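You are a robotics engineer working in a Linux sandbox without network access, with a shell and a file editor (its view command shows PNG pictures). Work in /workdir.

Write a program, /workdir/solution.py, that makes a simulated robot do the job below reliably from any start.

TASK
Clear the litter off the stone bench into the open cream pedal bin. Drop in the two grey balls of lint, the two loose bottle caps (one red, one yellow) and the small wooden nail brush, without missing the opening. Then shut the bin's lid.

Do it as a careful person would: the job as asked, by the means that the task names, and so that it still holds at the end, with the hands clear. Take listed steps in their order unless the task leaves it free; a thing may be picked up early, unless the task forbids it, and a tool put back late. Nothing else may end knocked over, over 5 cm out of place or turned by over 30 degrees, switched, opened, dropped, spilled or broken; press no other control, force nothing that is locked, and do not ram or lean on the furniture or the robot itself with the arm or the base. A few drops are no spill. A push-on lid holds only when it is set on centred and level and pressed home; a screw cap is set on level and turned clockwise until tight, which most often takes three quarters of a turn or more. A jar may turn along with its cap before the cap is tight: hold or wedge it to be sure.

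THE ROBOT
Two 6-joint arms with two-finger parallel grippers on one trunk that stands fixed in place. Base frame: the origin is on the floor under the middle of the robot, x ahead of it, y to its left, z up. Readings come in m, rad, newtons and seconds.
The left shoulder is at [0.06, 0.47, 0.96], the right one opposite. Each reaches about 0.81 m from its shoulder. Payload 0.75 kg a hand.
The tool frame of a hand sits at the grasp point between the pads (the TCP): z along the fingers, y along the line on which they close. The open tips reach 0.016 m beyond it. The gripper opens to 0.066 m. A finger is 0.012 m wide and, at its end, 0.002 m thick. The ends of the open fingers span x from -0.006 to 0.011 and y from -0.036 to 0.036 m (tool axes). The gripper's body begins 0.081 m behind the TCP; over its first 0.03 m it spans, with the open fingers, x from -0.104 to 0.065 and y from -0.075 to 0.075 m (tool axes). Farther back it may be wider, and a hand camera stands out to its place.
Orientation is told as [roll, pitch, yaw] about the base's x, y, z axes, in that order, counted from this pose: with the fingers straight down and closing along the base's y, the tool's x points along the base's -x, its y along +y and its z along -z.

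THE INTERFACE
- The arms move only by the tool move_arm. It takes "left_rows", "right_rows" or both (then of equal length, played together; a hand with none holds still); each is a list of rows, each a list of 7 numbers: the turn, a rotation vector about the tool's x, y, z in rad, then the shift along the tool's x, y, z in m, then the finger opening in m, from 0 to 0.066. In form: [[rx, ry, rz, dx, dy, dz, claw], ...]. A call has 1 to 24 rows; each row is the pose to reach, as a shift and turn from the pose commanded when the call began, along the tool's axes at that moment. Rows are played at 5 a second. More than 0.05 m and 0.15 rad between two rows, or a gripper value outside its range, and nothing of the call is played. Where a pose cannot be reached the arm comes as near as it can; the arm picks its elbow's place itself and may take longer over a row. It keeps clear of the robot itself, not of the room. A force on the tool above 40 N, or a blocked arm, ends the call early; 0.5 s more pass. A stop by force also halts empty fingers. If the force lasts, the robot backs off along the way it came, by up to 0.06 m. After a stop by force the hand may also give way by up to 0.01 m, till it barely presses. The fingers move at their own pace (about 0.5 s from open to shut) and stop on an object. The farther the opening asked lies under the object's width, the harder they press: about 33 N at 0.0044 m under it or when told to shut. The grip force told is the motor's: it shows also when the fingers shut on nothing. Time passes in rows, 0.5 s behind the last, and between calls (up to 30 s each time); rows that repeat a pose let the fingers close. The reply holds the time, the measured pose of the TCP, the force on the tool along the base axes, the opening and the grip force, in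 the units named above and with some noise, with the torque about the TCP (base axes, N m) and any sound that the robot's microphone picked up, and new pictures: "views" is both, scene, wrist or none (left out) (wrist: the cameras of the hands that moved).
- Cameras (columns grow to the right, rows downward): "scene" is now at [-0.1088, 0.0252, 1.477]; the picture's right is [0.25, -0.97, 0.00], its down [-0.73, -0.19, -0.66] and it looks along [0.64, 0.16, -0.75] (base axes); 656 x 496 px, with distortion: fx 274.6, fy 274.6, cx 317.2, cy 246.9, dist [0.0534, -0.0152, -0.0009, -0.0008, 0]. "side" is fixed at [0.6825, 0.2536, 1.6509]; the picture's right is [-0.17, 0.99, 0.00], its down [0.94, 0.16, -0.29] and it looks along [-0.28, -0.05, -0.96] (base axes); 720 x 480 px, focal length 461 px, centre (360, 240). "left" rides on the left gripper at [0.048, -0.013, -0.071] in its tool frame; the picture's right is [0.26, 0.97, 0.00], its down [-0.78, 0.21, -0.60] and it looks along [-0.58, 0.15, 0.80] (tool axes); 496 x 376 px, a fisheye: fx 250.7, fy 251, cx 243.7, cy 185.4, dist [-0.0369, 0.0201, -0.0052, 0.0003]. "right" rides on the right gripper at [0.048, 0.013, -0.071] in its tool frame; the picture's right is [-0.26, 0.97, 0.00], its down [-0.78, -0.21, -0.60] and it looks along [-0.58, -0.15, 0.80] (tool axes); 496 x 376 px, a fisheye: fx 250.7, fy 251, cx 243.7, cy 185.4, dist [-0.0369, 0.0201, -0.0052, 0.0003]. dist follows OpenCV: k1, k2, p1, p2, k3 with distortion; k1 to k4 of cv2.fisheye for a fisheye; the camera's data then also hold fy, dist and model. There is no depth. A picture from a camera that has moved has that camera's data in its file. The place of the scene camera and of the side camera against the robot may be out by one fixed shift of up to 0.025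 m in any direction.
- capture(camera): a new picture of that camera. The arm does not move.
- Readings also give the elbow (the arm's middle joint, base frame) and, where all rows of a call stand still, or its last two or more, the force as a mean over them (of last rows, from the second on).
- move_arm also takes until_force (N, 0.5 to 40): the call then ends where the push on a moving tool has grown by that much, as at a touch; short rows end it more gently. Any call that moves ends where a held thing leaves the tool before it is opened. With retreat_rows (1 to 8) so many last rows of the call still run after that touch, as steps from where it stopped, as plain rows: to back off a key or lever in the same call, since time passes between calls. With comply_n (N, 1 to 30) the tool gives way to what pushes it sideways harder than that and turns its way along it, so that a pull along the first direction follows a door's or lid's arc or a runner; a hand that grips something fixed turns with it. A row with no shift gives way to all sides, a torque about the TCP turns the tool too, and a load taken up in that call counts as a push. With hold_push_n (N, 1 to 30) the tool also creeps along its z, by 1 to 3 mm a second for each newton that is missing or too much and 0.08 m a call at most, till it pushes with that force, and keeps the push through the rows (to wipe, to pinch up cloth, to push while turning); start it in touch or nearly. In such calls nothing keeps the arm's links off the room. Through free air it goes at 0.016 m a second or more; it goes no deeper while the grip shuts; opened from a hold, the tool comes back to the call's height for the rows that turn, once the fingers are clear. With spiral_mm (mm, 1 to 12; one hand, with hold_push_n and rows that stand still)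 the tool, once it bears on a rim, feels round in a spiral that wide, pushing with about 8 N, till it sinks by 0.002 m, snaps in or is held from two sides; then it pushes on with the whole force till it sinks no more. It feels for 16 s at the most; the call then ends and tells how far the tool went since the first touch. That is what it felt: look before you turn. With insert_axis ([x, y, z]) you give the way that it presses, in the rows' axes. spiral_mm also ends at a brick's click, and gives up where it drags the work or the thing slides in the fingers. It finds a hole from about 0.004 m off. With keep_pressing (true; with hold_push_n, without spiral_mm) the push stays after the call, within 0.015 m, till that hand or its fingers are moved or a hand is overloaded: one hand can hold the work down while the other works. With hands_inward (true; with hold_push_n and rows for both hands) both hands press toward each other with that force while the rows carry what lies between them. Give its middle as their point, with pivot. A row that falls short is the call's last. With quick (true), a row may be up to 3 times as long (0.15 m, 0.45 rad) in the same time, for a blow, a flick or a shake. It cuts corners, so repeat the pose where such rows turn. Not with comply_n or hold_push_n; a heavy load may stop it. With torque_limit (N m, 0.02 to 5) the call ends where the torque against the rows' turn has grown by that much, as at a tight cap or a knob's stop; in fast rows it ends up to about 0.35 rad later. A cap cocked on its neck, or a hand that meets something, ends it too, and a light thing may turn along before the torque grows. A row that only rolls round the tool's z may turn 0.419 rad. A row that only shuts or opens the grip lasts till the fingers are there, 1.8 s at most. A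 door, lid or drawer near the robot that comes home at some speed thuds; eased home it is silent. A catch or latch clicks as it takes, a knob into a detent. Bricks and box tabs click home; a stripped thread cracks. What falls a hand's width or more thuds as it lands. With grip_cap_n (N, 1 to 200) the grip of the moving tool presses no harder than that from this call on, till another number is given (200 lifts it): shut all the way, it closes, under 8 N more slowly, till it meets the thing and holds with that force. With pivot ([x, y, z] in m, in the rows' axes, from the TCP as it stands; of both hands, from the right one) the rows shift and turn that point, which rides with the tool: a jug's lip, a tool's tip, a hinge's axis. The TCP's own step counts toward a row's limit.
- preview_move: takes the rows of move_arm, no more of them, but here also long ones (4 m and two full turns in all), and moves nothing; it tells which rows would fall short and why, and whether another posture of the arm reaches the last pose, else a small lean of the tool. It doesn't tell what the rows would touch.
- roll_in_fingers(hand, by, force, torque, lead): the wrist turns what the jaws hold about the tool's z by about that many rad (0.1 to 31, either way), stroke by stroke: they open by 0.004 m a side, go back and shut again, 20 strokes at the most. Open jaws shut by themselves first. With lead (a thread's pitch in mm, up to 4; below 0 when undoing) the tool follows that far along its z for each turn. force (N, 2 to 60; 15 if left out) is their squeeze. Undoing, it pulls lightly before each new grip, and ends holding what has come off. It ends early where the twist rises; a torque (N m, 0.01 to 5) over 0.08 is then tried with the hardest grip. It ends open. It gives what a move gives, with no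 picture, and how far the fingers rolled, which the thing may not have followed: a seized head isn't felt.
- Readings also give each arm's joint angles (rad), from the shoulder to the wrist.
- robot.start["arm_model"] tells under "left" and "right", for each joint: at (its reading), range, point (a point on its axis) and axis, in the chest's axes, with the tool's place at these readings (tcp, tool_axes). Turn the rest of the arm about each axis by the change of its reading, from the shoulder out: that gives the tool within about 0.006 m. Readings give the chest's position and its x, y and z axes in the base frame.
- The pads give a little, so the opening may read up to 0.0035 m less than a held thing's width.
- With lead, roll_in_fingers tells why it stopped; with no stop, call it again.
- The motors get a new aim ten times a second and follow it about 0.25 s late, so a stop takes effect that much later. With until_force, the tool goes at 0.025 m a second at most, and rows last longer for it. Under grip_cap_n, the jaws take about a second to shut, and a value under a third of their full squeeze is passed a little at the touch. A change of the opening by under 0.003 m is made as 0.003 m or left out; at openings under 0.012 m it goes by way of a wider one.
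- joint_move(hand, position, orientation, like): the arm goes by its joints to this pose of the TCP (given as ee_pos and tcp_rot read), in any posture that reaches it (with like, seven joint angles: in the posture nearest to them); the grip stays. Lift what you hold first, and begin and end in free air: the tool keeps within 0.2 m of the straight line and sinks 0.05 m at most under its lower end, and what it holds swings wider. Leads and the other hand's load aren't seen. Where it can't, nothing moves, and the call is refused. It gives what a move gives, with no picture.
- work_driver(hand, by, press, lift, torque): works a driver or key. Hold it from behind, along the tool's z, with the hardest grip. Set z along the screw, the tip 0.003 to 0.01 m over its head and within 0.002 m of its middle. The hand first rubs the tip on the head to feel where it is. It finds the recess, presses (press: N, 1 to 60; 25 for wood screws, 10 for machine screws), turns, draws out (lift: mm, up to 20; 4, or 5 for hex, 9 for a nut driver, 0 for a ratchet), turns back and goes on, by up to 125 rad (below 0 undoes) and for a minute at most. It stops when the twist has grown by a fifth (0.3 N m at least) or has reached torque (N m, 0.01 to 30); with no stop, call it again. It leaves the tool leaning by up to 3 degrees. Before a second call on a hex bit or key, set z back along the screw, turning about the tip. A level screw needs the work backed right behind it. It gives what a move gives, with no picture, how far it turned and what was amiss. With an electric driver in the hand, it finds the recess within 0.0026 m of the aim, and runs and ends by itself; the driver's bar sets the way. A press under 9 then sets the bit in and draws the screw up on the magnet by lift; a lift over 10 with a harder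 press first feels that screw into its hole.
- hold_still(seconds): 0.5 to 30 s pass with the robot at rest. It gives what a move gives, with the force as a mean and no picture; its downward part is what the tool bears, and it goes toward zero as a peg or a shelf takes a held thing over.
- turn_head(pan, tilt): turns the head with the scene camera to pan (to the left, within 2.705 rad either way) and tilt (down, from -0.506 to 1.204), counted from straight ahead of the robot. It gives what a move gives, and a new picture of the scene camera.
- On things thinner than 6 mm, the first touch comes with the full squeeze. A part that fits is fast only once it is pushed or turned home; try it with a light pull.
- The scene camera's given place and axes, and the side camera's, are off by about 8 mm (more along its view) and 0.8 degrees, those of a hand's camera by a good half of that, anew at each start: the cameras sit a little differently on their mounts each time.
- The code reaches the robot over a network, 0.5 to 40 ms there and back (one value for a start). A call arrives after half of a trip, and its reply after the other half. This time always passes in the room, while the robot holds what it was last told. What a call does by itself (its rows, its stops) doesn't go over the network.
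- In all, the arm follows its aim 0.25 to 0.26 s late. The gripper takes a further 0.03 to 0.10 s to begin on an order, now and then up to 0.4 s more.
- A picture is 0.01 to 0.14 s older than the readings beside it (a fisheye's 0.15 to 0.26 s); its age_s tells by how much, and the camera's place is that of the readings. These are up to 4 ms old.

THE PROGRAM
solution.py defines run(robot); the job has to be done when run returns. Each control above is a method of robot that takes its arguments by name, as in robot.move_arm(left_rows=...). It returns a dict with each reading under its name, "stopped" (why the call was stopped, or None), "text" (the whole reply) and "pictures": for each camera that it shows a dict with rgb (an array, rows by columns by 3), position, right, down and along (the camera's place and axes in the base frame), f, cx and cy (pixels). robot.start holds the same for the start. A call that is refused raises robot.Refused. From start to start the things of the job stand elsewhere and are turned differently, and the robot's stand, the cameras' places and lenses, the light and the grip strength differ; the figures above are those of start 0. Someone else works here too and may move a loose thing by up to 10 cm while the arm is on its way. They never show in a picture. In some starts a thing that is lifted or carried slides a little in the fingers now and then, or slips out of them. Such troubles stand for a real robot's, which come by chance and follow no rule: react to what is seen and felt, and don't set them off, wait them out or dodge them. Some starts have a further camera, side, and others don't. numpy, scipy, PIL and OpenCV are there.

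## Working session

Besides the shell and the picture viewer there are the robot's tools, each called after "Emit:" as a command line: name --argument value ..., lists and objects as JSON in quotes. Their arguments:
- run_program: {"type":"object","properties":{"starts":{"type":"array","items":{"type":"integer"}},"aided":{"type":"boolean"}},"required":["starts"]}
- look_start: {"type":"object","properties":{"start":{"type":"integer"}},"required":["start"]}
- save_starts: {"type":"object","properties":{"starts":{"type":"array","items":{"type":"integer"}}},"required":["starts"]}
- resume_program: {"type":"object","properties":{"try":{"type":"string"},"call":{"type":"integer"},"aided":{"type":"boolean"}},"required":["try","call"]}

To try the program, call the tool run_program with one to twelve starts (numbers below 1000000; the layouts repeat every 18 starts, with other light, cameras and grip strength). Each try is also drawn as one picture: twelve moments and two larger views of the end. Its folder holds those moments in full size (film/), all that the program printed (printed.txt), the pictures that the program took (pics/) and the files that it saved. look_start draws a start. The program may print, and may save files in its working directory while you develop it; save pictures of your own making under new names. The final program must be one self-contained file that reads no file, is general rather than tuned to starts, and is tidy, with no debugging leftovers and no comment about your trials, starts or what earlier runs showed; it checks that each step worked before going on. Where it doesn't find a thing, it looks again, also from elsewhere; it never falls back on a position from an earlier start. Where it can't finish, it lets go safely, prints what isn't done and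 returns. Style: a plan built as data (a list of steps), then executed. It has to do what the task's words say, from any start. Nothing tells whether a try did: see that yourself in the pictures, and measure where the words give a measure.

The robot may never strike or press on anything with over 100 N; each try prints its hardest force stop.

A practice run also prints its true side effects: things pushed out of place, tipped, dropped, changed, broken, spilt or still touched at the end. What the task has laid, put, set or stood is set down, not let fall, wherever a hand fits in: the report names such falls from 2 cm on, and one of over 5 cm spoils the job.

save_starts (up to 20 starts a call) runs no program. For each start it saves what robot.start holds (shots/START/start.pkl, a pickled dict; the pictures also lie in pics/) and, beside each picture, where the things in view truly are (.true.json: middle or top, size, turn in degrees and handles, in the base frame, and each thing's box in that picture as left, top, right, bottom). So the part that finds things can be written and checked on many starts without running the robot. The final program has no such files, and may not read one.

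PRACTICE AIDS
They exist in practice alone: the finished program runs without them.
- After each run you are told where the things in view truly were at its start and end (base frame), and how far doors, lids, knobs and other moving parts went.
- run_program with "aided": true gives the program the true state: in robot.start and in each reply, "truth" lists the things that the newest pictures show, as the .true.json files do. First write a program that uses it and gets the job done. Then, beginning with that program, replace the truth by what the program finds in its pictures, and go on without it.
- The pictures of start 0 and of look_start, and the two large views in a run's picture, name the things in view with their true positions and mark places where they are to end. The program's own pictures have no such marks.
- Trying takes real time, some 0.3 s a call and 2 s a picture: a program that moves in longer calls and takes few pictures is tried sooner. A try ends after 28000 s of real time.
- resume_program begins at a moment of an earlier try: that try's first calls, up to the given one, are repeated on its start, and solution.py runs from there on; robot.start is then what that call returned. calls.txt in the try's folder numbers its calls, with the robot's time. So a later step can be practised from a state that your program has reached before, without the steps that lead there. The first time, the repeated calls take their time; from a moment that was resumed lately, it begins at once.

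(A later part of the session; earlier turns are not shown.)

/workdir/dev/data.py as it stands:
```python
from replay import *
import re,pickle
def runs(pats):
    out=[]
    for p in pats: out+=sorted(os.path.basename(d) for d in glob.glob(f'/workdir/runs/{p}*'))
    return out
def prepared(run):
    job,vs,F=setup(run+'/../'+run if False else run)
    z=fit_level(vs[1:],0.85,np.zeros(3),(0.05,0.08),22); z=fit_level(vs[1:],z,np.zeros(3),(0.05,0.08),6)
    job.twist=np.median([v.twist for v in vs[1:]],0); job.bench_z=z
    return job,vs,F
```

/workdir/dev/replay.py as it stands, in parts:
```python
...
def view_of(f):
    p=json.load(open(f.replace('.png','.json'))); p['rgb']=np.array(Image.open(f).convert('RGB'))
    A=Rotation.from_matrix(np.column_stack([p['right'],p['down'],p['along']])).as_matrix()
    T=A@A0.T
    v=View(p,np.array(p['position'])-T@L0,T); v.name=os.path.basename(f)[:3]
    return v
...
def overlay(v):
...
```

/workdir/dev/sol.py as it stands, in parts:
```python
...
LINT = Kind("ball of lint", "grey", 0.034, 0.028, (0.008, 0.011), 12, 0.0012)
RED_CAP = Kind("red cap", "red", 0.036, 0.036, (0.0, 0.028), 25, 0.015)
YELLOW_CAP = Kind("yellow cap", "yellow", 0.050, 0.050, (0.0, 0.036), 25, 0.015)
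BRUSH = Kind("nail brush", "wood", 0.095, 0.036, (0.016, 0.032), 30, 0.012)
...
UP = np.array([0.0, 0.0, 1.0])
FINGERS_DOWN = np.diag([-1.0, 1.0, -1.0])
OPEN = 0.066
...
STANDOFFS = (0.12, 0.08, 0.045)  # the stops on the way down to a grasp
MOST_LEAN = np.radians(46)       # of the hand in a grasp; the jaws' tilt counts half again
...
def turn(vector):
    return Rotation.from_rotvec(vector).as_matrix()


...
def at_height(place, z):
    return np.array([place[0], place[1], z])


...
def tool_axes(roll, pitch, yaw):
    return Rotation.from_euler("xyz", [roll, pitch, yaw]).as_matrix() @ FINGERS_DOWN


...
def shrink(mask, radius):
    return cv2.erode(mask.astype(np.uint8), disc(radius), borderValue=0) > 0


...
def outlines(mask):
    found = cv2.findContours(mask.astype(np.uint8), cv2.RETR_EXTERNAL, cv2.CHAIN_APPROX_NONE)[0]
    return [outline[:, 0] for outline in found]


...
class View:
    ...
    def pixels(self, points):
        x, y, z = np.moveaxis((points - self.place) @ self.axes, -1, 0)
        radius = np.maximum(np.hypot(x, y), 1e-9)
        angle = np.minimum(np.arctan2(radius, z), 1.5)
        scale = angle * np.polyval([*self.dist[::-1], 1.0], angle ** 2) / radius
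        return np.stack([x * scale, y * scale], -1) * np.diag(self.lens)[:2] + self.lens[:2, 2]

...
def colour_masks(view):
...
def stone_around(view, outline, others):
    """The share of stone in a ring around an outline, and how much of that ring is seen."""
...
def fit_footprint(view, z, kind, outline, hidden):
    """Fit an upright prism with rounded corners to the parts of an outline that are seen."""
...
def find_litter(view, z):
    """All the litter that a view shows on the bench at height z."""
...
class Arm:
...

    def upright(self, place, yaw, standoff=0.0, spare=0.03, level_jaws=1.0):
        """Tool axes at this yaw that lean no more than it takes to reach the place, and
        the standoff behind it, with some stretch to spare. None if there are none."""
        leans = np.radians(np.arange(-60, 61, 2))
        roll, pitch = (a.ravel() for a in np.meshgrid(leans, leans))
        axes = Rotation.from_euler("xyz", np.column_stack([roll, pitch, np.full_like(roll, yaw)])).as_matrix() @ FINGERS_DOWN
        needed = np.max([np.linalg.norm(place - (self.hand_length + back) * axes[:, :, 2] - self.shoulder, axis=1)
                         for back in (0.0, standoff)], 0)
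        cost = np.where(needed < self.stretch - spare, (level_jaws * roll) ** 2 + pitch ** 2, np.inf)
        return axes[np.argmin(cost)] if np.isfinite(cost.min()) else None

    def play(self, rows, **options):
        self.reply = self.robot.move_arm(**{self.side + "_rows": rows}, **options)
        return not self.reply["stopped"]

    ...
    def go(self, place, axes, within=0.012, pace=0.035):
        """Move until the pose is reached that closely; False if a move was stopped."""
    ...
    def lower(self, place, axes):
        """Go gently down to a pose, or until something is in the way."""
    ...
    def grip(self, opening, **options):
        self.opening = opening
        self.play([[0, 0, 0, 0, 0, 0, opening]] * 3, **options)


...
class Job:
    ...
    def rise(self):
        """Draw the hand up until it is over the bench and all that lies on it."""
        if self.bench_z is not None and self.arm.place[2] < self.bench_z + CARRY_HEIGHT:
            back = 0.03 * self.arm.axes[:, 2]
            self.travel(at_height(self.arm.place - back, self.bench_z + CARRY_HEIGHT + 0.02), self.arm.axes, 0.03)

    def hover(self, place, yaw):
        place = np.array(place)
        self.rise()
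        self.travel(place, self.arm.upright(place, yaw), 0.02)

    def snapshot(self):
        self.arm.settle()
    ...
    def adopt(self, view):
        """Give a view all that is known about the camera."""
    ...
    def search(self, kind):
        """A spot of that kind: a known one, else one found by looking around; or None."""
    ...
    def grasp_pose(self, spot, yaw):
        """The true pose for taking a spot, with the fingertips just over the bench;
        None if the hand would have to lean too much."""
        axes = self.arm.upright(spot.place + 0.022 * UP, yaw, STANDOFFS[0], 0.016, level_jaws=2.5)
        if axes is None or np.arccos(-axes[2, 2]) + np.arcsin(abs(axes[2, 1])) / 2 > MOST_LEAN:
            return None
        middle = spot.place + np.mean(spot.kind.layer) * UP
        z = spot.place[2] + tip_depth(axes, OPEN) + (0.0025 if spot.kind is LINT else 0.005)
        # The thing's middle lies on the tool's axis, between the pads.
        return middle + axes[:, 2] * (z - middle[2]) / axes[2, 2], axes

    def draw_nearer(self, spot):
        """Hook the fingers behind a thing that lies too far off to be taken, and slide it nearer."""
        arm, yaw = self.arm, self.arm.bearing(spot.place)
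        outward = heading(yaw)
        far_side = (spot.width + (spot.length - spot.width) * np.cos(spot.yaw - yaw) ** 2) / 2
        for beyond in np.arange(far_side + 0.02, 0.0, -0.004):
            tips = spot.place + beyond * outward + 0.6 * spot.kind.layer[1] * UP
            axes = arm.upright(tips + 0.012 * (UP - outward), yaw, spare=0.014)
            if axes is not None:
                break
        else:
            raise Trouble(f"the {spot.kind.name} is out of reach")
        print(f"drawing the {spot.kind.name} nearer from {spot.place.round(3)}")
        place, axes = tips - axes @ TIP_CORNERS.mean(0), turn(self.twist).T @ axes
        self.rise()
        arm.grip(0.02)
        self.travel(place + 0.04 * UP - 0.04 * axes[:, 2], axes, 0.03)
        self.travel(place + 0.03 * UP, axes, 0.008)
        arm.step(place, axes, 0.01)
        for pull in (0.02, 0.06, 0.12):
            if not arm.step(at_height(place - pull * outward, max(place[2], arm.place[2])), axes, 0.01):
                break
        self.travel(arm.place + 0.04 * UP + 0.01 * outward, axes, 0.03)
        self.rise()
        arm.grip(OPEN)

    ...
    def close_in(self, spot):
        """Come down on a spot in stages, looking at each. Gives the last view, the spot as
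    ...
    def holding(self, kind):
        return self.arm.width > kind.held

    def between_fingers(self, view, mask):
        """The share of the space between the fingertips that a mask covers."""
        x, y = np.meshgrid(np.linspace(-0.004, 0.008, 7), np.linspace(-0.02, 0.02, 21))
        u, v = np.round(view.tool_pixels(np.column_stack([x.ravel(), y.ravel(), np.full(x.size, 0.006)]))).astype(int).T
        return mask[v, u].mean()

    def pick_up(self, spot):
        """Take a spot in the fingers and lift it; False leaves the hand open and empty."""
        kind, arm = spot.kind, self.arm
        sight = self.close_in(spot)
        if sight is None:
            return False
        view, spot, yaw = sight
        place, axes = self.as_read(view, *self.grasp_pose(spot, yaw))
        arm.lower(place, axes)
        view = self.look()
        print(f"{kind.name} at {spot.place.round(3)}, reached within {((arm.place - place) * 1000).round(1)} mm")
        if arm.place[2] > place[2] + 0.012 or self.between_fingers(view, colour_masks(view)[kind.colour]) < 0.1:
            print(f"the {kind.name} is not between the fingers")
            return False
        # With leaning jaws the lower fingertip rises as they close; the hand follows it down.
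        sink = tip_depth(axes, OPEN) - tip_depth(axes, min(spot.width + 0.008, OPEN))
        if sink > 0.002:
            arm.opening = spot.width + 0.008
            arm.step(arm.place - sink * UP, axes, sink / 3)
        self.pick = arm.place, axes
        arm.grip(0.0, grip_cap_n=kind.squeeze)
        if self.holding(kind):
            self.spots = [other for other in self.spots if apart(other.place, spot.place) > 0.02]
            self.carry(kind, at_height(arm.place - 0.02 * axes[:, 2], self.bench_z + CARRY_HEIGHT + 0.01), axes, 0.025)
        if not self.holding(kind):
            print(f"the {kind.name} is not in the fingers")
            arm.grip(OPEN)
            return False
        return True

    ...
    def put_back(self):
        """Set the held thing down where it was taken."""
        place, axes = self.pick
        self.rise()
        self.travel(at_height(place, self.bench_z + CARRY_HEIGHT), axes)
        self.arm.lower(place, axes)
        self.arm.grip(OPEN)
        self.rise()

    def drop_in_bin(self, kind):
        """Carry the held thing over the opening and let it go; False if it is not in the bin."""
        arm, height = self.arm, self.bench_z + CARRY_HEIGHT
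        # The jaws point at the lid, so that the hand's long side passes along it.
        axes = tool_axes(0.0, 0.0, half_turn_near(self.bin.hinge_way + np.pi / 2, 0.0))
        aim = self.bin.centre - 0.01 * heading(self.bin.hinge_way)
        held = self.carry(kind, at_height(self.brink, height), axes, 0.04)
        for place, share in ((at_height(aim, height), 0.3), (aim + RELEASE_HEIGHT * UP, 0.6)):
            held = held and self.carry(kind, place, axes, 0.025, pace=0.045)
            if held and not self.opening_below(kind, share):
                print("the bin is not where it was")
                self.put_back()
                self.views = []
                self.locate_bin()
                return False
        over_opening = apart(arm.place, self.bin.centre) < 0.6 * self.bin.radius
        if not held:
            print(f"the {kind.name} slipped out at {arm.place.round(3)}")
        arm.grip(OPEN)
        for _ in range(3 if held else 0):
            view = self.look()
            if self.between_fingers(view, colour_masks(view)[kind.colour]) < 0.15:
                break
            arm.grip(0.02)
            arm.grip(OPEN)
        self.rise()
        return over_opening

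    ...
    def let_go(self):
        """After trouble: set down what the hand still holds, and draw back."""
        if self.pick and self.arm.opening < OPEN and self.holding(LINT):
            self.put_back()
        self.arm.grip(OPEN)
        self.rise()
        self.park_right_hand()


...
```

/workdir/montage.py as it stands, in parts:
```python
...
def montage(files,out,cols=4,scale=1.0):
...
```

```bash
cd /workdir && awk '/yellow cap is in the bin/{f=1} f' runs/014_start16/log.txt | cut -c1-250 | grep -v capture | head -30
```

```text
## the yellow cap is in the bin
124.4 move l n=1 d=[-0.0, -0.0, -21.0] c=0.066 {} p=[0.445, 0.17, 0.9559] rot=[0.031, 0.028, 0.105] F=[0.2, -0.3, -8.6] w=0.0657 g=0.1 stop=None 
126.7 move l n=3 d=[0, 0, 0] c=0.020 {} p=[0.4453, 0.1695, 0.9616] rot=[0.028, 0.028, 0.105] F=[-3.3, 2.4, -7.4] w=0.0203 g=0.2 stop=None 
129.8 move l n=13 d=[-228.0, 377.0, 29.0] c=0.020 {} p=[0.6279, 0.5654, 0.9432] rot=[-0.07, -0.691, 0.246] F=[-16.2, -3.8, 0.4] w=0.0203 g=0.0 stop=None 
130.8 move l n=2 d=[39.0, 6.0, 54.0] c=0.020 {} p=[0.6438, 0.5722, 0.9101] rot=[-0.042, -0.756, 0.229] F=[-8.1, -0.2, 19.9] w=0.0203 g=0.3 stop=None 
131.7 move l n=2 d=[32.0, 0.0, 16.0] c=0.020 {} p=[0.645, 0.5724, 0.9084] rot=[-0.038, -0.773, 0.226] F=[10.9, 1.7, 38.8] w=0.0203 g=0.0 stop=None 
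132.4 move l n=1 d=[32.0, 0.0, 13.0] c=0.020 {} p=[0.6448, 0.5717, 0.9112] rot=[-0.035, -0.775, 0.222] F=[-5.4, 0.1, 2.8] w=0.0203 g=0.1 stop=stopped in row 1 (left hand): the force on the tool passed its limit at 45 N (the readings are from after th
133.5 move l n=3 d=[34.0, 1.0, 16.0] c=0.020 {} p=[0.6446, 0.5724, 0.9103] rot=[-0.037, -0.775, 0.225] F=[5.6, 1.8, 14.2] w=0.0203 g=0.2 stop=None 
134.7 move l n=3 d=[33.0, 0.0, 15.0] c=0.020 {} p=[0.6442, 0.5723, 0.9091] rot=[-0.037, -0.77, 0.225] F=[20.5, 3.2, 29.1] w=0.0203 g=0.2 stop=None 
135.6 move l n=3 d=[32.0, 0.0, 15.0] c=0.020 {} p=[0.6434, 0.5718, 0.911] rot=[-0.035, -0.77, 0.227] F=[-4.7, -0.6, 1.5] w=0.0203 g=0.1 stop=stopped in row 3 (left hand): the force on the tool passed its limit at 43 N (the readings are from after the
## cannot push out: the arm was stopped: stopped in row 3 (left hand): the force on the tool passed its limit at 43 N (the readings are from after the stop); the commanded pose is now the measured one
136.5 move l n=2 d=[-17.0, -1.0, -47.0] c=0.020 {} p=[0.6257, 0.5691, 0.9423] rot=[-0.032, -0.754, 0.227] F=[16.8, 2.7, -3.0] w=0.0203 g=0.0 stop=None 
138.5 move l n=6 d=[74.0, -49.0, -59.0] c=0.020 {} p=[0.5397, 0.5041, 0.952] rot=[-0.009, -0.098, 0.091] F=[-18.6, -1.1, -3.7] w=0.0203 g=0.1 stop=None 
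139.2 move l n=1 d=[-2.0, -2.0, 16.0] c=0.020 {} p=[0.5422, 0.5023, 0.936] rot=[-0.01, -0.063, 0.087] F=[-19.1, -0.4, -2.6] w=0.0203 g=0.1 stop=None 
142.4 move l n=9 d=[3.0, 0.0, 66.0] c=0.020 {'until_force': 12} p=[0.5473, 0.5016, 0.8748] rot=[-0.01, -0.071, 0.085] F=[2.4, 0.8, 6.7] w=0.0203 g=0.1 stop=None 
143.2 move l n=1 d=[4.0, 1.0, 5.0] c=0.020 {'until_force': 20} p=[0.5429, 0.5015, 0.8666] rot=[-0.011, -0.064, 0.086] F=[8.0, 0.7, 8.8] w=0.0203 g=0.2 stop=None 
144.5 move l n=3 d=[0, 0, 0] c=0.066 {} p=[0.5437, 0.4906, 0.8672] rot=[-0.028, -0.066, 0.08] F=[2.0, -4.6, 7.0] w=0.0648 g=0.1 stop=None 
145.6 move l n=3 d=[-4.0, -2.0, -89.0] c=0.066 {} p=[0.538, 0.4979, 0.9327] rot=[-0.014, -0.021, 0.08] F=[-0.1, -0.2, -7.7] w=0.0655 g=0.2 stop=None 
146.7 move l n=3 d=[0, 0, 0] c=0.066 {} p=[0.538, 0.4981, 0.9339] rot=[-0.014, -0.023, 0.08] F=[1.2, -1.0, -8.8] w=0.0655 g=0.1 stop=None 
147.4 move l n=1 d=[0.0, 0.0, -22.0] c=0.066 {} p=[0.5371, 0.498, 0.9552] rot=[-0.014, -0.021, 0.08] F=[0.0, -0.3, -7.8] w=0.0655 g=0.1 stop=None 
148.3 move r n=2 d=[-0.0, -0.0, 50.0] c=0.066 {} p=[0.3005, -0.351, 1.0068] rot=[0.019, -0.009, -0.002] F=[1.0, 0.8, 7.6] w=0.0659 g=0.2 stop=None 
149.3 move r n=2 d=[0.0, 2.0, -43.0] c=0.066 {} p=[0.2984, -0.3507, 1.041] rot=[-0.002, 0.019, -0.002] F=[-5.7, -3.7, -8.2] w=0.0659 g=0.0 stop=None 
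## not done: push out; throw away the nail brush
```

```bash
cd /workdir && for s in 14 13 0 4; do echo "== $s"; awk '/drawing the/{f=1} /nail brush at/{f=0} f' runs/014_start$s/log.txt | cut -c1-190 | grep -v capture | grep "c=0.020\|##" | head -24; done
```

```text
== 14
## drawing the nail brush nearer from [0.82  0.467 0.852]
149.6 move l n=3 d=[0, 0, 0] c=0.020 {} p=[0.3583, 0.4215, 1.0672] rot=[0.004, -0.028, -0.003] F=[10.2, -0.9, 3.3] w=0.0196 g=0.1 stop=None 
152.7 move l n=13 d=[-428.0, 47.0, 134.0] c=0.020 {} p=[0.7817, 0.4651, 0.9498] rot=[0.025, -1.023, -0.042] F=[-24.5, -0.7, 1.0] w=0.0196 g=0.1 stop=None 
153.6 move l n=2 d=[8.0, 2.0, 55.0] c=0.020 {} p=[0.8279, 0.4668, 0.9174] rot=[0.02, -1.04, -0.042] F=[-32.6, -0.7, 0.0] w=0.0196 g=0.0 stop=None 
154.9 move l n=4 d=[30.0, -0.0, 13.0] c=0.020 {} p=[0.8293, 0.469, 0.8969] rot=[0.03, -1.058, -0.044] F=[11.6, -0.2, 6.7] w=0.0196 g=0.2 stop=None 
156.1 move l n=3 d=[12.0, -3.0, -22.0] c=0.020 {} p=[0.8068, 0.4675, 0.8968] rot=[0.03, -1.037, -0.049] F=[28.0, 1.2, 7.4] w=0.0196 g=0.0 stop=None 
157.6 move l n=5 d=[22.0, -1.0, -37.0] c=0.020 {} p=[0.7576, 0.4681, 0.8644] rot=[0.012, -0.977, -0.026] F=[26.5, 2.0, -5.6] w=0.0196 g=0.1 stop=None 
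158.9 move l n=6 d=[13.0, -2.0, -56.0] c=0.020 {} p=[0.7307, 0.467, 0.872] rot=[0.012, -0.995, -0.026] F=[21.6, 5.3, -7.7] w=0.0196 g=0.1 stop=None 
159.8 move l n=2 d=[-39.0, 0.0, -13.0] c=0.020 {} p=[0.7362, 0.4644, 0.9065] rot=[0.024, -1.026, -0.053] F=[-1.9, -1.8, -8.4] w=0.0196 g=0.0 stop=None 
160.7 move l n=2 d=[-34.0, 0.0, -51.0] c=0.020 {} p=[0.7142, 0.465, 0.971] rot=[0.033, -1.047, -0.057] F=[20.6, 1.7, -3.7] w=0.0196 g=0.0 stop=None 
## drawing the nail brush nearer from [0.786 0.466 0.852]
168.0 move l n=3 d=[0, 0, 0] c=0.020 {} p=[0.3588, 0.4196, 1.0657] rot=[0.002, -0.025, 0.002] F=[13.1, -1.1, 4.0] w=0.0203 g=0.0 stop=None 
171.1 move l n=13 d=[-424.0, 46.0, 130.0] c=0.020 {} p=[0.779, 0.4653, 0.9506] rot=[0.014, -0.985, -0.037] F=[-25.8, -1.9, -0.2] w=0.0203 g=0.1 stop=None 
172.1 move l n=2 d=[8.0, 2.0, 53.0] c=0.020 {} p=[0.8226, 0.4677, 0.9148] rot=[0.021, -1.009, -0.04] F=[-36.8, -0.9, -0.1] w=0.0203 g=0.0 stop=None 
173.5 move l n=4 d=[27.0, -2.0, 13.0] c=0.020 {} p=[0.8218, 0.4685, 0.8919] rot=[0.032, -1.011, -0.047] F=[7.3, 0.0, 4.5] w=0.0203 g=0.2 stop=None 
174.6 move l n=3 d=[12.0, -3.0, -19.0] c=0.020 {} p=[0.8016, 0.4679, 0.8883] rot=[0.03, -1.004, -0.045] F=[31.8, 0.1, 3.6] w=0.0203 g=0.1 stop=None 
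176.3 move l n=5 d=[23.0, -2.0, -36.0] c=0.020 {} p=[0.7604, 0.4656, 0.8881] rot=[0.023, -0.99, -0.04] F=[24.7, 0.5, 3.1] w=0.0203 g=0.0 stop=None 
178.0 move l n=7 d=[34.0, 0.0, -51.0] c=0.020 {} p=[0.7128, 0.4653, 0.888] rot=[0.019, -0.991, -0.032] F=[20.4, 3.5, 1.0] w=0.0203 g=0.1 stop=None 
179.0 move l n=2 d=[-39.0, 1.0, -14.0] c=0.020 {} p=[0.7146, 0.4631, 0.8985] rot=[0.016, -0.946, -0.04] F=[-1.7, -0.7, -8.8] w=0.0203 g=0.0 stop=None 
179.9 move l n=1 d=[-29.0, 3.0, -11.0] c=0.020 {} p=[0.7224, 0.4636, 0.9279] rot=[0.014, -0.997, -0.04] F=[-1.1, -1.0, -8.1] w=0.0203 g=0.0 stop=None 
180.8 move l n=2 d=[-15.0, 0.0, -40.0] c=0.020 {} p=[0.7024, 0.4655, 0.971] rot=[0.016, -1.023, -0.04] F=[20.0, -0.3, -3.8] w=0.0203 g=0.1 stop=None 
== 13
## drawing the nail brush nearer from [0.82  0.513 0.848]
150.4 move l n=3 d=[0, 0, 0] c=0.020 {} p=[0.3579, 0.4166, 1.0676] rot=[0.014, -0.026, 0.003] F=[8.8, -0.8, -0.5] w=0.0202 g=0.1 stop=None 
153.7 move l n=14 d=[-428.0, 94.0, 141.0] c=0.020 {} p=[0.7866, 0.5129, 0.9438] rot=[-0.101, -1.077, 0.11] F=[-22.9, -4.8, 2.9] w=0.0202 g=0.1 stop=None 
154.8 move l n=2 d=[12.0, 2.0, 49.0] c=0.020 {} p=[0.8254, 0.5165, 0.9128] rot=[-0.096, -1.085, 0.107] F=[-35.3, -3.7, 1.8] w=0.0202 g=0.0 stop=None 
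156.1 move l n=4 d=[29.0, -1.0, 14.0] c=0.020 {} p=[0.8297, 0.5167, 0.9054] rot=[-0.08, -1.126, 0.099] F=[-7.9, -0.6, 11.2] w=0.0202 g=0.0 stop=None 
157.3 move l n=3 d=[11.0, -3.0, -23.0] c=0.020 {} p=[0.8072, 0.5133, 0.9055] rot=[-0.079, -1.096, 0.091] F=[22.2, 6.8, 8.1] w=0.02 g=0.1 stop=None 
159.1 move l n=5 d=[20.0, -2.0, -38.0] c=0.020 {} p=[0.7601, 0.504, 0.8728] rot=[-0.08, -1.026, 0.086] F=[14.4, 4.6, -9.0] w=0.0199 g=0.2 stop=None 
160.9 move l n=6 d=[22.0, 3.0, -52.0] c=0.020 {} p=[0.7006, 0.5087, 0.868] rot=[-0.085, -1.047, 0.099] F=[19.8, -0.4, -8.4] w=0.0202 g=0.1 stop=None 
161.9 move l n=2 d=[-40.0, -1.0, -11.0] c=0.020 {} p=[0.7072, 0.5091, 0.9027] rot=[-0.107, -1.075, 0.121] F=[-1.3, 2.4, -7.9] w=0.0202 g=0.0 stop=None 
162.9 move l n=2 d=[-36.0, -2.0, -49.0] c=0.020 {} p=[0.6832, 0.5097, 0.9664] rot=[-0.117, -1.096, 0.129] F=[16.9, -0.6, -9.7] w=0.0202 g=0.2 stop=None 
## drawing the nail brush nearer from [0.79  0.5   0.848]
170.9 move l n=3 d=[0, 0, 0] c=0.020 {} p=[0.3568, 0.4204, 1.0618] rot=[0.009, -0.009, -0.002] F=[3.0, -1.0, -3.7] w=0.0198 g=0.1 stop=None 
174.2 move l n=14 d=[-430.0, 81.0, 127.0] c=0.020 {} p=[0.7873, 0.495, 0.9519] rot=[-0.106, -1.084, 0.093] F=[-23.4, -3.6, 2.8] w=0.0198 g=0.1 stop=None 
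175.5 move l n=2 d=[19.0, 8.0, 51.0] c=0.020 {} p=[0.8282, 0.5035, 0.9117] rot=[-0.084, -1.096, 0.089] F=[-35.8, -3.8, 1.4] w=0.0198 g=0.0 stop=None 
176.8 move l n=4 d=[30.0, -1.0, 10.0] c=0.020 {} p=[0.8282, 0.5038, 0.9008] rot=[-0.12, -1.122, 0.119] F=[12.1, 1.5, 8.4] w=0.0198 g=0.2 stop=None 
178.0 move l n=3 d=[11.0, -3.0, -22.0] c=0.020 {} p=[0.8053, 0.5015, 0.9015] rot=[-0.079, -1.084, 0.071] F=[29.5, 5.4, 6.3] w=0.0198 g=0.6 stop=None 
179.5 move l n=5 d=[19.0, -3.0, -37.0] c=0.020 {} p=[0.7651, 0.4995, 0.9023] rot=[-0.079, -1.078, 0.079] F=[15.5, 7.1, -0.2] w=0.0198 g=0.1 stop=None 
181.4 move l n=7 d=[29.0, -3.0, -54.0] c=0.020 {} p=[0.7023, 0.4946, 0.8935] rot=[-0.079, -1.06, 0.07] F=[19.0, -3.1, 1.5] w=0.0199 g=0.8 stop=None 
182.4 move l n=2 d=[-40.0, -1.0, -11.0] c=0.020 {} p=[0.7016, 0.4944, 0.899] rot=[-0.082, -1.026, 0.079] F=[1.1, 2.7, -7.4] w=0.0198 g=0.0 stop=None 
183.3 move l n=2 d=[-35.0, -1.0, -9.0] c=0.020 {} p=[0.7135, 0.4941, 0.9332] rot=[-0.082, -1.078, 0.075] F=[2.0, 2.4, -5.5] w=0.0198 g=0.0 stop=None 
184.3 move l n=2 d=[-9.0, -0.0, -35.0] c=0.020 {} p=[0.6907, 0.494, 0.9666] rot=[-0.067, -1.096, 0.059] F=[16.3, -1.6, -9.9] w=0.0198 g=0.0 stop=None 
== 0
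## drawing the nail brush nearer from [0.788 0.447 0.846]
154.5 move l n=3 d=[0, 0, 0] c=0.020 {} p=[0.3602, 0.4215, 1.069] rot=[0.005, -0.036, -0.007] F=[15.9, -1.0, 6.3] w=0.0202 g=0.2 stop=None 
157.7 move l n=13 d=[-424.0, 28.0, 147.0] c=0.020 {} p=[0.7825, 0.4458, 0.9419] rot=[-0.134, -1.061, 0.127] F=[-25.8, 0.8, 2.3] w=0.0202 g=0.1 stop=None 
158.6 move l n=2 d=[9.0, 2.0, 53.0] c=0.020 {} p=[0.8266, 0.4457, 0.9117] rot=[-0.143, -1.073, 0.134] F=[-34.9, 0.3, 1.8] w=0.0202 g=0.0 stop=None 
159.9 move l n=4 d=[30.0, 3.0, 14.0] c=0.020 {} p=[0.8292, 0.4466, 0.8967] rot=[-0.14, -1.1, 0.136] F=[8.4, -0.8, 9.6] w=0.0202 g=0.1 stop=None 
161.1 move l n=3 d=[11.0, 1.0, -22.0] c=0.020 {} p=[0.8088, 0.4476, 0.8963] rot=[-0.103, -1.077, 0.091] F=[33.6, -2.6, 7.1] w=0.0204 g=0.7 stop=None 
162.6 move l n=5 d=[21.0, 1.0, -39.0] c=0.020 {} p=[0.7642, 0.4481, 0.8967] rot=[-0.136, -1.068, 0.124] F=[25.9, -0.5, 6.6] w=0.0202 g=0.0 stop=None 
164.3 move l n=6 d=[28.0, 2.0, -52.0] c=0.020 {} p=[0.7057, 0.4527, 0.897] rot=[-0.14, -1.067, 0.141] F=[22.3, 2.1, 6.1] w=0.0204 g=0.1 stop=None 
165.2 move l n=2 d=[-40.0, -3.0, -10.0] c=0.020 {} p=[0.7059, 0.4494, 0.9] rot=[-0.143, -0.99, 0.138] F=[-5.9, -1.7, -7.3] w=0.0202 g=0.1 stop=None 
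166.1 move l n=2 d=[-36.0, -0.0, -12.0] c=0.020 {} p=[0.715, 0.452, 0.9307] rot=[-0.119, -1.051, 0.108] F=[-1.1, -0.9, -8.6] w=0.0202 g=0.0 stop=None 
167.1 move l n=2 d=[-9.0, -1.0, -35.0] c=0.020 {} p=[0.6932, 0.4524, 0.9641] rot=[-0.124, -1.072, 0.112] F=[21.5, 0.9, -3.3] w=0.0202 g=0.0 stop=None 
== 4
## drawing the nail brush nearer from [0.754 0.427 0.85 ]
143.3 move l n=3 d=[0, 0, 0] c=0.020 {} p=[0.3566, 0.4199, 1.065] rot=[0.002, -0.035, 0.0] F=[11.0, -0.9, 2.3] w=0.0203 g=0.1 stop=None 
146.3 move l n=12 d=[-398.0, 7.0, 125.0] c=0.020 {} p=[0.7558, 0.4279, 0.9632] rot=[-0.004, -0.742, -0.093] F=[-25.7, 1.7, -1.8] w=0.0203 g=0.0 stop=None 
147.2 move l n=2 d=[11.0, -0.0, 56.0] c=0.020 {} p=[0.7871, 0.4265, 0.9144] rot=[0.009, -0.745, -0.101] F=[-27.3, 1.6, -1.3] w=0.0203 g=0.1 stop=None 
148.3 move l n=3 d=[21.0, -2.0, 21.0] c=0.020 {} p=[0.7889, 0.4257, 0.8915] rot=[0.016, -0.765, -0.105] F=[28.6, -1.4, 8.4] w=0.0203 g=0.1 stop=None 
149.4 move l n=3 d=[17.0, -2.0, -16.0] c=0.020 {} p=[0.7665, 0.4253, 0.892] rot=[0.007, -0.75, -0.112] F=[26.7, -1.3, 7.5] w=0.0203 g=0.1 stop=None 
150.9 move l n=5 d=[30.0, -1.0, -28.0] c=0.020 {} p=[0.7265, 0.4283, 0.8915] rot=[0.008, -0.733, -0.106] F=[22.9, -0.1, 6.5] w=0.0203 g=0.1 stop=None 
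152.8 move l n=7 d=[45.0, -2.0, -41.0] c=0.020 {} p=[0.6658, 0.4309, 0.892] rot=[0.0, -0.743, -0.091] F=[18.0, -1.3, 4.8] w=0.0203 g=0.2 stop=None 
153.7 move l n=2 d=[-34.0, 0.0, -23.0] c=0.020 {} p=[0.6679, 0.4305, 0.9059] rot=[-0.002, -0.691, -0.093] F=[-2.2, 0.8, -7.5] w=0.0203 g=0.0 stop=None 
154.6 move l n=2 d=[-20.0, -0.0, -54.0] c=0.020 {} p=[0.6523, 0.4312, 0.9624] rot=[-0.002, -0.702, -0.094] F=[19.1, -0.9, -2.3] w=0.0203 g=0.0 stop=None 
```

```bash
cd /workdir/dev && cat > t21.py <<'EOF'
from data import *
import ast
sh=np.array([0.06,0.47,0.96]); rows=[]
for run in runs(sys.argv[1:]):
    best=(0,0); lo=1
    for line in open(f'/workdir/runs/{run}/log.txt'):
        m=re.search(r' l .*c=([0-9.]+).* p=(\[.*?\]) rot=(\[.*?\]) F=(\[.*?\])',line)
        if not m: continue
        p,r,F=(np.array(ast.literal_eval(x)) for x in m.groups()[1:])
        spare=0.6058-np.linalg.norm(p-0.1997*tool_axes(*r)[:,2]-sh)
        rows.append((spare,np.linalg.norm(F)))
        if np.linalg.norm(F)>best[0]: best=(np.linalg.norm(F),spare,p)
        lo=min(lo,spare)
    print(run,'max F %.1f at spare %.3f'%best[:2],best[2],'least spare %.3f'%lo)
rows=np.array(rows)
for a,b in zip([-1,.005,.01,.015,.02,.025,.03,.04,.06,.1],[.005,.01,.015,.02,.025,.03,.04,.06,.1,1]):
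    f=rows[(rows[:,0]>=a)&(rows[:,0]<b),1]
    if len(f): print(a,b,len(f),np.percentile(f,[50,90,100]).round(1))
EOF
python t21.py 008 009 010 011 013 014
```

```text
008_start100 max F 31.3 at spare 0.013 [0.6364 0.5065 1.0262] least spare 0.013
008_start101 max F 29.5 at spare 0.025 [0.6077 0.5319 0.9768] least spare 0.013
009_start102 max F 33.7 at spare 0.023 [0.5838 0.3748 0.9767] least spare 0.009
009_start103 max F 27.8 at spare 0.022 [0.7394 0.4969 0.8785] least spare 0.018
009_start104 max F 34.4 at spare 0.015 [0.7191 0.4624 0.8786] least spare 0.004
009_start105 max F 27.5 at spare 0.019 [0.6373 0.3585 1.021 ] least spare 0.000
009_start106 max F 31.5 at spare 0.026 [0.6914 0.5832 0.9524] least spare 0.026
009_start107 max F 31.3 at spare 0.015 [0.5948 0.4779 1.0278] least spare 0.015
010_start108 max F 33.9 at spare 0.019 [0.6554 0.427  1.0106] least spare 0.017
010_start109 max F 25.1 at spare 0.037 [0.6618 0.5268 1.0145] least spare 0.036
010_start110 max F 31.3 at spare 0.007 [0.6325 0.5015 1.033 ] least spare 0.007
010_start111 max F 34.9 at spare 0.007 [0.6404 0.4735 1.033 ] least spare 0.007
010_start112 max F 27.7 at spare 0.008 [0.631  0.4061 1.0351] least spare 0.008
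010_start113 max F 32.2 at spare 0.015 [0.6337 0.5585 1.0288] least spare 0.015
010_start114 max F 33.0 at spare 0.018 [0.6783 0.4367 0.9145] least spare 0.007
010_start115 max F 29.8 at spare 0.028 [0.6028 0.4099 1.0198] least spare 0.028
010_start116 max F 28.1 at spare 0.017 [0.6077 0.5246 1.0211] least spare 0.017
010_start117 max F 33.3 at spare 0.005 [0.6468 0.4603 0.9787] least spare 0.000
010_start118 max F 37.2 at spare 0.021 [0.6407 0.5072 0.9872] least spare 0.011
010_start119 max F 30.0 at spare 0.017 [0.6041 0.5253 1.0212] least spare 0.017
011_start109 max F 29.7 at spare 0.018 [0.7249 0.4851 0.8795] least spare 0.011
013_start109 max F 34.8 at spare 0.145 [0.6942 0.5291 0.8914] least spare -0.000
014_start0 max F 34.9 at spare 0.013 [0.8266 0.4457 0.9117] least spare 0.013
014_start1 max F 33.4 at spare 0.020 [0.6503 0.5193 0.9853] least spare 0.009
014_start13 max F 36.0 at spare 0.013 [0.8282 0.5035 0.9117] least spare 0.012
014_start14 max F 36.8 at spare 0.009 [0.8226 0.4677 0.9148] least spare 0.007
014_start16 max F 40.3 at spare 0.142 [0.645  0.5724 0.9084] least spare 0.040
014_start4 max F 29.8 at spare 0.009 [0.7889 0.4257 0.8915] least spare 0.004
-1 0.005 12 [ 9.5 26.4 30.4]
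0.005 0.01 22 [22.7 33.2 36.8]
0.01 0.015 29 [24.9 34.2 36. ]
0.015 0.02 65 [15.1 32.8 36.7]
0.02 0.025 69 [16.3 29.5 37.2]
0.025 0.03 72 [12.7 29.8 33.6]
0.03 0.04 69 [16.3 28.2 34.4]
0.04 0.06 135 [22.5 26.4 31.3]
0.06 0.1 772 [ 9.5 20.9 28.8]
0.1 1 1450 [ 9.4 17.6 40.3]
```

```bash
cd /workdir/dev && python - <<'EOF'
s=open('sol.py').read()
old=s[s.index('    def upright(self'):s.index('    def play(self')]
new='''    def upright(self, place, yaw, standoff=0.0, spare=0.03, level_jaws=1.0, twist=(0.0, 0.0, 0.0)):
        """Tool axes at this yaw that lean no more than it takes to reach the place, and the
        standoff behind it, with some stretch to spare; None if there are none. They are the
        true axes of a hand that has that twist from its reading."""
        leans = np.radians(np.arange(-60, 61, 2))
        roll, pitch = (a.ravel() for a in np.meshgrid(leans, leans))
        axes = Rotation.from_euler("xyz", np.column_stack([roll, pitch, np.full_like(roll, yaw)])).as_matrix() @ FINGERS_DOWN
        fingers = axes[:, :, 2] @ turn(twist)
        needed = np.max([np.linalg.norm(place - (self.hand_length + back) * fingers - self.shoulder, axis=1)
                         for back in (0.0, standoff)], 0)
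        cost = np.where(needed < self.stretch - spare, (level_jaws * roll) ** 2 + pitch ** 2, np.inf)
        return axes[np.argmin(cost)] if np.isfinite(cost.min()) else None

'''
s=s.replace(old,new)
s=s.replace('''        axes = self.arm.upright(spot.place + 0.022 * UP, yaw, STANDOFFS[0], 0.016, level_jaws=2.5)
        if axes is None or np.arccos(-axes[2, 2]) + np.arcsin(abs(axes[2, 1])) / 2 > MOST_LEAN:
            return None
''','''        axes = self.arm.upright(spot.place + 0.022 * UP, yaw, STANDOFFS[0] + 0.02, 0.02, 2.5, self.twist)
        if axes is None or np.arcsin(np.hypot(*axes[:2, 2])) + np.arcsin(abs(axes[2, 1])) / 2 > MOST_LEAN:
            return None
''')
s=s.replace('''yaw, spare=0.014)''','''yaw, spare=0.016, twist=self.twist)''')
s=s.replace('''        sight = self.close_in(spot)
        if sight is None:
            return False
''','''        try:
            sight = self.close_in(spot)
        except Trouble as trouble:
            print(f"cannot get at the {kind.name}: {trouble}")
            self.rise()
            self.release()
            return False
        if sight is None:
            return False
''')
s=s.replace('''            print(f"the {kind.name} is not in the fingers")
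            arm.grip(OPEN)
''','''            print(f"the {kind.name} is not in the fingers")
            self.release()
''')
s=s.replace('''    def between_fingers(self''','''    def release(self):
        self.arm.grip(OPEN)
        self.pick = None

    def between_fingers(self''')
s=s.replace('''        self.arm.lower(place, axes)
        self.arm.grip(OPEN)
        self.rise()
''','''        self.arm.lower(place, axes)
        self.release()
        self.rise()
''')
s=s.replace('''slipped out at {arm.place.round(3)}")
        arm.grip(OPEN)
''','''slipped out at {arm.place.round(3)}")
        self.release()
''')
s=s.replace('''        if self.pick and self.arm.opening < OPEN and self.holding(LINT):
            self.put_back()
        self.arm.grip(OPEN)
        self.rise()
''','''        if self.pick and self.holding(LINT):
            self.put_back()
        self.rise()
        self.release()
''')
s=s.replace('''        self.rise()
        arm.grip(OPEN)

    def as_read''','''        self.rise()
        self.release()

    def as_read''')
open('sol.py','w').write(s)
EOF
cat > exp3.py <<'EOF'

_drop = Job.drop_in_bin
_seen = set()


def _slip(self, kind):
    """Harness: the first carry of each kind ends with the thing let fall, tilted, on the bench."""
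    if kind in _seen:
        return _drop(self, kind)
    _seen.add(kind)
    arm = self.arm
    tilt = {LINT: (0, 0.0), RED_CAP: (0, -1.05), YELLOW_CAP: (0, -1.05), BRUSH: (1.0, 0)}[kind]
    place = {LINT: arm.place, RED_CAP: np.array([0.50, 0.58, self.bench_z + 0.075]),
             YELLOW_CAP: np.array([0.53, 0.56, self.bench_z + 0.075]), BRUSH: np.array([0.52, 0.55, self.bench_z + 0.075])}[kind]
    arm.go(at_height(place, self.bench_z + 0.12), tool_axes(0, 0, 0), 0.03)
    arm.go(place, tool_axes(*tilt, 0), 0.02)
    arm.grip(OPEN)
    arm.grip(0.0)
    print("harness let fall", kind.name)
    self.rise()
    return _drop(self, kind)


Job.drop_in_bin = _slip
PLAN = PLAN[:-2]
EOF
cd /workdir && cat dev/sol.py dev/exp3.py dev/tail.py > solution.py && python -c "import solution"; grep -il "slip\|left the tool\|slid" runs/*/log.txt runs/*/printed.txt
```

```text
(no output)
```

Emit:
run_program --starts '[2,7,9]' --aided true

```text
start 2: the program ran to its end; ended at 335 s after 285 calls; force stops 0; side effects: bleach/cap on the floor; picture: runs/015_start2/film.png
truly, at the start (base frame, m): ball of lint middle [0.448, 0.421, 0.858]; pedal bin middle [0.45, 0.18, 0.372], turned 180.0 degrees; ball of lint middle [0.53, 0.417, 0.859]; lid middle [0.45, 0.5, 0.864], turned -90.0 degrees; lid middle [0.54, 0.5, 0.868], turned -90.0 degrees; nail brush middle [0.663, 0.488, 0.867], turned -48.0 degrees; pedal bin lid middle [0.45, 0.032, 0.674], turned to 94.0 degrees (shut 0.0, open 94.0)
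truly, at the end (base frame, m): ball of lint middle [0.509, 0.242, 0.232]; pedal bin middle [0.45, 0.18, 0.372], turned 180.0 degrees; ball of lint middle [0.5, 0.171, 0.233]; lid middle [0.653, 0.559, 0.014], turned 13.0 degrees; lid middle [0.533, 0.196, 0.249], turned -11.0 degrees; nail brush middle [0.44, 0.191, 0.241], turned 2.0 degrees; pedal bin lid middle [0.45, 0.032, 0.674], turned to 94.0 degrees (shut 0.0, open 94.0)
truly, parts that move: pedal bin lid turns from 0 (shut) to 94 (open) degrees: 94 at the start, 94 to 94 on the way, 94 at the end; pedal turns from 0 (shut) to 6 (open) degrees: -0 at the start, -0 to -0 on the way, -0 at the end
bench at height 0.853 with: ball of lint, red cap, nail brush, ball of lint, yellow cap
bin's rim at [0.462 0.182 0.534], radius 0.117, hinge towards 267 degrees, lid at 98
ball of lint at [0.451 0.42  0.853], reached within [ 1.2 -0.3 -0. ] mm
harness let fall ball of lint
the ball of lint slipped out at [0.449 0.421 0.943]
ball of lint at [0.531 0.417 0.853], reached within [-1.6  0.4 -0.4] mm
DBG dark 1.0
DBG dark 1.0
the ball of lint is in the bin
ball of lint at [0.451 0.418 0.853], reached within [ 0.2 -1.2  1.8] mm
DBG dark 1.0
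DBG dark 0.9969512
the ball of lint is in the bin
red cap at [0.45  0.5   0.853], reached within [ 0.7 -0.2 -1.4] mm
harness let fall red cap
the red cap slipped out at [0.444 0.425 0.946]
yellow cap at [0.541 0.499 0.854], reached within [-0.2  0.2 -0.3] mm
harness let fall yellow cap
the yellow cap slipped out at [0.446 0.426 0.947]
yellow cap at [0.427 0.529 0.853], reached within [-1.2  0.2 -0.7] mm
DBG dark 0.9636044
DBG dark 0.98495287
the yellow cap is in the bin
nail brush at [0.661 0.486 0.853], reached within [-1.2 -0.2 -3.8] mm
harness let fall nail brush
the nail brush slipped out at [0.45  0.424 0.932]
nail brush at [0.502 0.593 0.854], reached within [-0.8  0.6 -0.8] mm
DBG dark 0.84956056
DBG dark 1.0
the nail brush is in the bin
not done: throw away the red cap

start 7: the program ran to its end; ended at 390 s after 355 calls; force stops 0; side effects: none; picture: runs/015_start7/film.png
truly, at the start (base frame, m): ball of lint middle [0.398, 0.371, 0.858]; pedal bin middle [0.4, 0.13, 0.372], turned 180.0 degrees; ball of lint middle [0.48, 0.367, 0.859]; lid middle [0.4, 0.45, 0.864], turned -90.0 degrees; lid middle [0.49, 0.45, 0.868], turned -90.0 degrees; nail brush middle [0.617, 0.416, 0.867], turned -160.0 degrees; pedal bin lid middle [0.4, -0.018, 0.674], turned to 94.0 degrees (shut 0.0, open 94.0)
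truly, at the end (base frame, m): ball of lint middle [0.419, 0.031, 0.232]; pedal bin middle [0.4, 0.13, 0.372], turned 180.0 degrees; ball of lint middle [0.326, 0.195, 0.235]; lid middle [0.399, 0.12, 0.238], turned -19.0 degrees; lid middle [0.342, 0.192, 0.249], turned -179.0 degrees; nail brush middle [0.482, 0.598, 0.868], turned -95.0 degrees; pedal bin lid middle [0.4, -0.018, 0.674], turned to 94.0 degrees (shut 0.0, open 94.0); clothes peg middle [0.56, 0.95, 0.855], turned -95.0 degrees; yellow duster middle [0.894, 0.706, 0.852], its own corners [[0.765, 0.833, 0.851], [0.764, 0.595, 0.854], [1.007, 0.592, 0.851], [1.008, 0.827, 0.852]], 100% lying open; clothes peg middle [0.44, 0.95, 0.855], turned -49.0 degrees; clothes peg middle [0.5, 0.96, 0.855], turned -72.0 degrees; clothes peg middle [0.62, 0.96, 0.855], turned -118.0 degrees
truly, parts that move: pedal bin lid turns from 0 (shut) to 94 (open) degrees: 94 at the start, 94 to 94 on the way, 94 at the end; pedal turns from 0 (shut) to 6 (open) degrees: -0 at the start, -0 to -0 on the way, -0 at the end
bench at height 0.849 with: ball of lint, red cap, ball of lint, yellow cap, nail brush
bin's rim at [0.403 0.108 0.555], radius 0.112, hinge towards 273 degrees, lid at 98
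ball of lint at [0.401 0.366 0.85 ], reached within [ 0.6 -0.4  0.4] mm
harness let fall ball of lint
the ball of lint slipped out at [0.399 0.37  0.938]
ball of lint at [0.483 0.363 0.851], reached within [ 1.  -0.4 -1.2] mm
DBG dark 1.0
DBG dark 1.0
the ball of lint is in the bin
ball of lint at [0.422 0.366 0.851], reached within [ 0.1 -1.4  1.3] mm
DBG dark 1.0
DBG dark 1.0
the ball of lint is in the bin
red cap at [0.402 0.449 0.85 ], reached within [-0.4  0.2 -0.5] mm
harness let fall red cap
the red cap slipped out at [0.398 0.373 0.943]
red cap at [0.437 0.587 0.851], reached within [-0.4 -1.5  2.8] mm
DBG dark 0.6806769
DBG dark 0.9417969
the red cap is in the bin
yellow cap at [0.492 0.448 0.851], reached within [ 0.3 -0.3 -1.8] mm
harness let fall yellow cap
the yellow cap slipped out at [0.399 0.373 0.947]
yellow cap at [0.441 0.571 0.85 ], reached within [-0.3 -1.4 -0.2] mm
DBG dark 0.6991249
DBG dark 0.9225499
the yellow cap is in the bin
nail brush at [0.682 0.376 0.852], reached within [-2.5  1.8  0.6] mm
harness let fall nail brush
the nail brush slipped out at [0.402 0.373 0.93 ]
not done: throw away the nail brush

start 9: the program ran to its end; ended at 332 s after 306 calls; force stops 0; side effects: bleach/cap on the floor; lint ball on the floor; picture: runs/015_start9/film.png
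truly, at the start (base frame, m): ball of lint middle [0.448, 0.421, 0.858]; pedal bin middle [0.45, 0.18, 0.372], turned 180.0 degrees; ball of lint middle [0.53, 0.417, 0.859]; lid middle [0.45, 0.5, 0.864], turned -90.0 degrees; lid middle [0.54, 0.5, 0.868], turned -90.0 degrees; nail brush middle [0.671, 0.46, 0.867], turned 177.0 degrees; pedal bin lid middle [0.45, 0.032, 0.674], turned to 94.0 degrees (shut 0.0, open 94.0)
truly, at the end (base frame, m): ball of lint middle [0.159, 0.363, 0.008]; pedal bin middle [0.45, 0.18, 0.372], turned 180.0 degrees; ball of lint middle [0.531, 0.191, 0.232]; lid middle [0.372, 0.321, 0.018], turned -94.0 degrees; lid middle [0.471, 0.187, 0.242], turned -93.0 degrees; nail brush middle [0.462, 0.18, 0.277], turned 168.0 degrees; pedal bin lid middle [0.45, 0.032, 0.674], turned to 94.0 degrees (shut 0.0, open 94.0)
truly, parts that move: pedal bin lid turns from 0 (shut) to 94 (open) degrees: 94 at the start, 94 to 94 on the way, 94 at the end; pedal turns from 0 (shut) to 6 (open) degrees: -0 at the start, -0 to -0 on the way, -0 at the end
bench at height 0.856 with: ball of lint, red cap, nail brush, ball of lint, yellow cap
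bin's rim at [0.463 0.195 0.554], radius 0.113, hinge towards 264 degrees, lid at 102
ball of lint at [0.45  0.421 0.856], reached within [-0.5 -0.3  1.8] mm
harness let fall ball of lint
the ball of lint slipped out at [0.447 0.421 0.945]
ball of lint at [0.532 0.419 0.856], reached within [1.5 0.  2.2] mm
DBG dark 1.0
DBG dark 0.9979795
the ball of lint is in the bin
red cap at [0.45  0.499 0.856], reached within [-0.5  0.3 -0. ] mm
harness let fall red cap
the red cap slipped out at [0.447 0.422 0.949]
yellow cap at [0.54  0.499 0.856], reached within [-2.3  0.1 -2.9] mm
harness let fall yellow cap
the yellow cap slipped out at [0.441 0.428 0.953]
yellow cap at [0.45  0.568 0.856], reached within [-1.7 -0.7 -0.9] mm
DBG dark 0.9448824
DBG dark 0.96042305
the yellow cap is in the bin
nail brush at [0.72  0.494 0.854], reached within [ 1.5 -0.4 -0.1] mm
harness let fall nail brush
the nail brush slipped out at [0.45  0.424 0.937]
nail brush at [0.477 0.585 0.856], reached within [3.3 0.8 1.1] mm
DBG dark 0.64639217
DBG dark 0.8605378
the nail brush is in the bin
not done: throw away the ball of lint; throw away the red cap
```

```bash
cd /workdir/dev && cat > t22.py <<'EOF'
from data import *
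ims=[]
for run,tgt,after in (('015_start7',(0.482,0.598),0),('015_start2',(0.502,0.593),0),('015_start9',(0.477,0.585),0)):
    job,vs,F=prepared(run); z=job.bench_z; n=0
    for f in F[40:]:
        v=job.adopt(view_of(f))
        if v.tcp[1]<0.3 or v.tcp[2]<0.89: continue
        uv=v.pixels(np.array([*tgt,z+0.02])).round().astype(int)
        if not (20<uv[0]<476 and 20<uv[1]<356 and v.clear[uv[1],uv[0]]): continue
        if not colour_masks(v)['wood'][uv[1]-15:uv[1]+15,uv[0]-15:uv[0]+15].any(): continue
        S=find_litter(v,z)
        o=[o for o in outlines(colour_masks(v)['wood']) if len(o)>24]
        o=min(o,key=lambda o:np.linalg.norm(o.mean(0)-uv))
        sp,seen=fit_footprint(v,z,BRUSH,o,(~shrink(v.clear,3))[o[:,1],o[:,0]])
        print(run,v.name,v.tcp.round(2),'fit',sp.place.round(3),round(sp.length*1000),round(sp.width*1000),round(seen,2),np.round(stone_around(v,o,np.zeros(v.clear.shape,bool)),2),[(s.kind.colour,bool(s.whole)) for s in S])
        ims.append(overlay(v)); n+=1
        if n==4: break
montage(ims,'/workdir/o.png',4,0.95)
EOF
python t22.py
```

```text
015_start7 365 [0.43 0.49 1.06] fit [0.476 0.597 0.849] 93 25 0.86 [1.  0.8] [('wood', False)]
015_start7 368 [0.51 0.43 1.03] fit [0.479 0.592 0.849] 94 19 1.0 [0.99 1.  ] []
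015_start7 371 [0.53 0.56 1.03] fit [0.477 0.6   0.849] 93 19 1.0 [1. 1.] []
015_start7 374 [0.4  0.6  1.05] fit [0.471 0.604 0.849] 92 25 0.86 [1.   0.94] [('wood', False)]
015_start2 278 [0.42 0.49 1.06] fit [0.499 0.589 0.853] 86 28 0.86 [0.98 0.76] [('wood', False)]
015_start2 281 [0.51 0.43 1.03] fit [0.507 0.586 0.853] 88 23 1.0 [0.75 1.  ] [('wood', True)]
015_start2 286 [0.51 0.59 0.99] fit [0.504 0.597 0.853] 88 33 1.0 [1. 1.] [('wood', True)]
015_start2 291 [0.5  0.6  0.95] fit [0.503 0.597 0.853] 85 33 1.0 [1. 1.] [('wood', True)]
015_start9 279 [0.42 0.49 1.05] fit [0.468 0.581 0.856] 78 20 0.64 [0.99 0.87] []
015_start9 282 [0.51 0.43 1.03] fit [0.481 0.586 0.856] 91 19 1.0 [1. 1.] []
015_start9 288 [0.41 0.6  1.06] fit [0.473 0.582 0.856] 92 27 1.0 [1. 1.] [('wood', True)]
015_start9 293 [0.47 0.58 0.99] fit [0.477 0.584 0.856] 91 21 1.0 [1. 1.] [('wood', True)]
```

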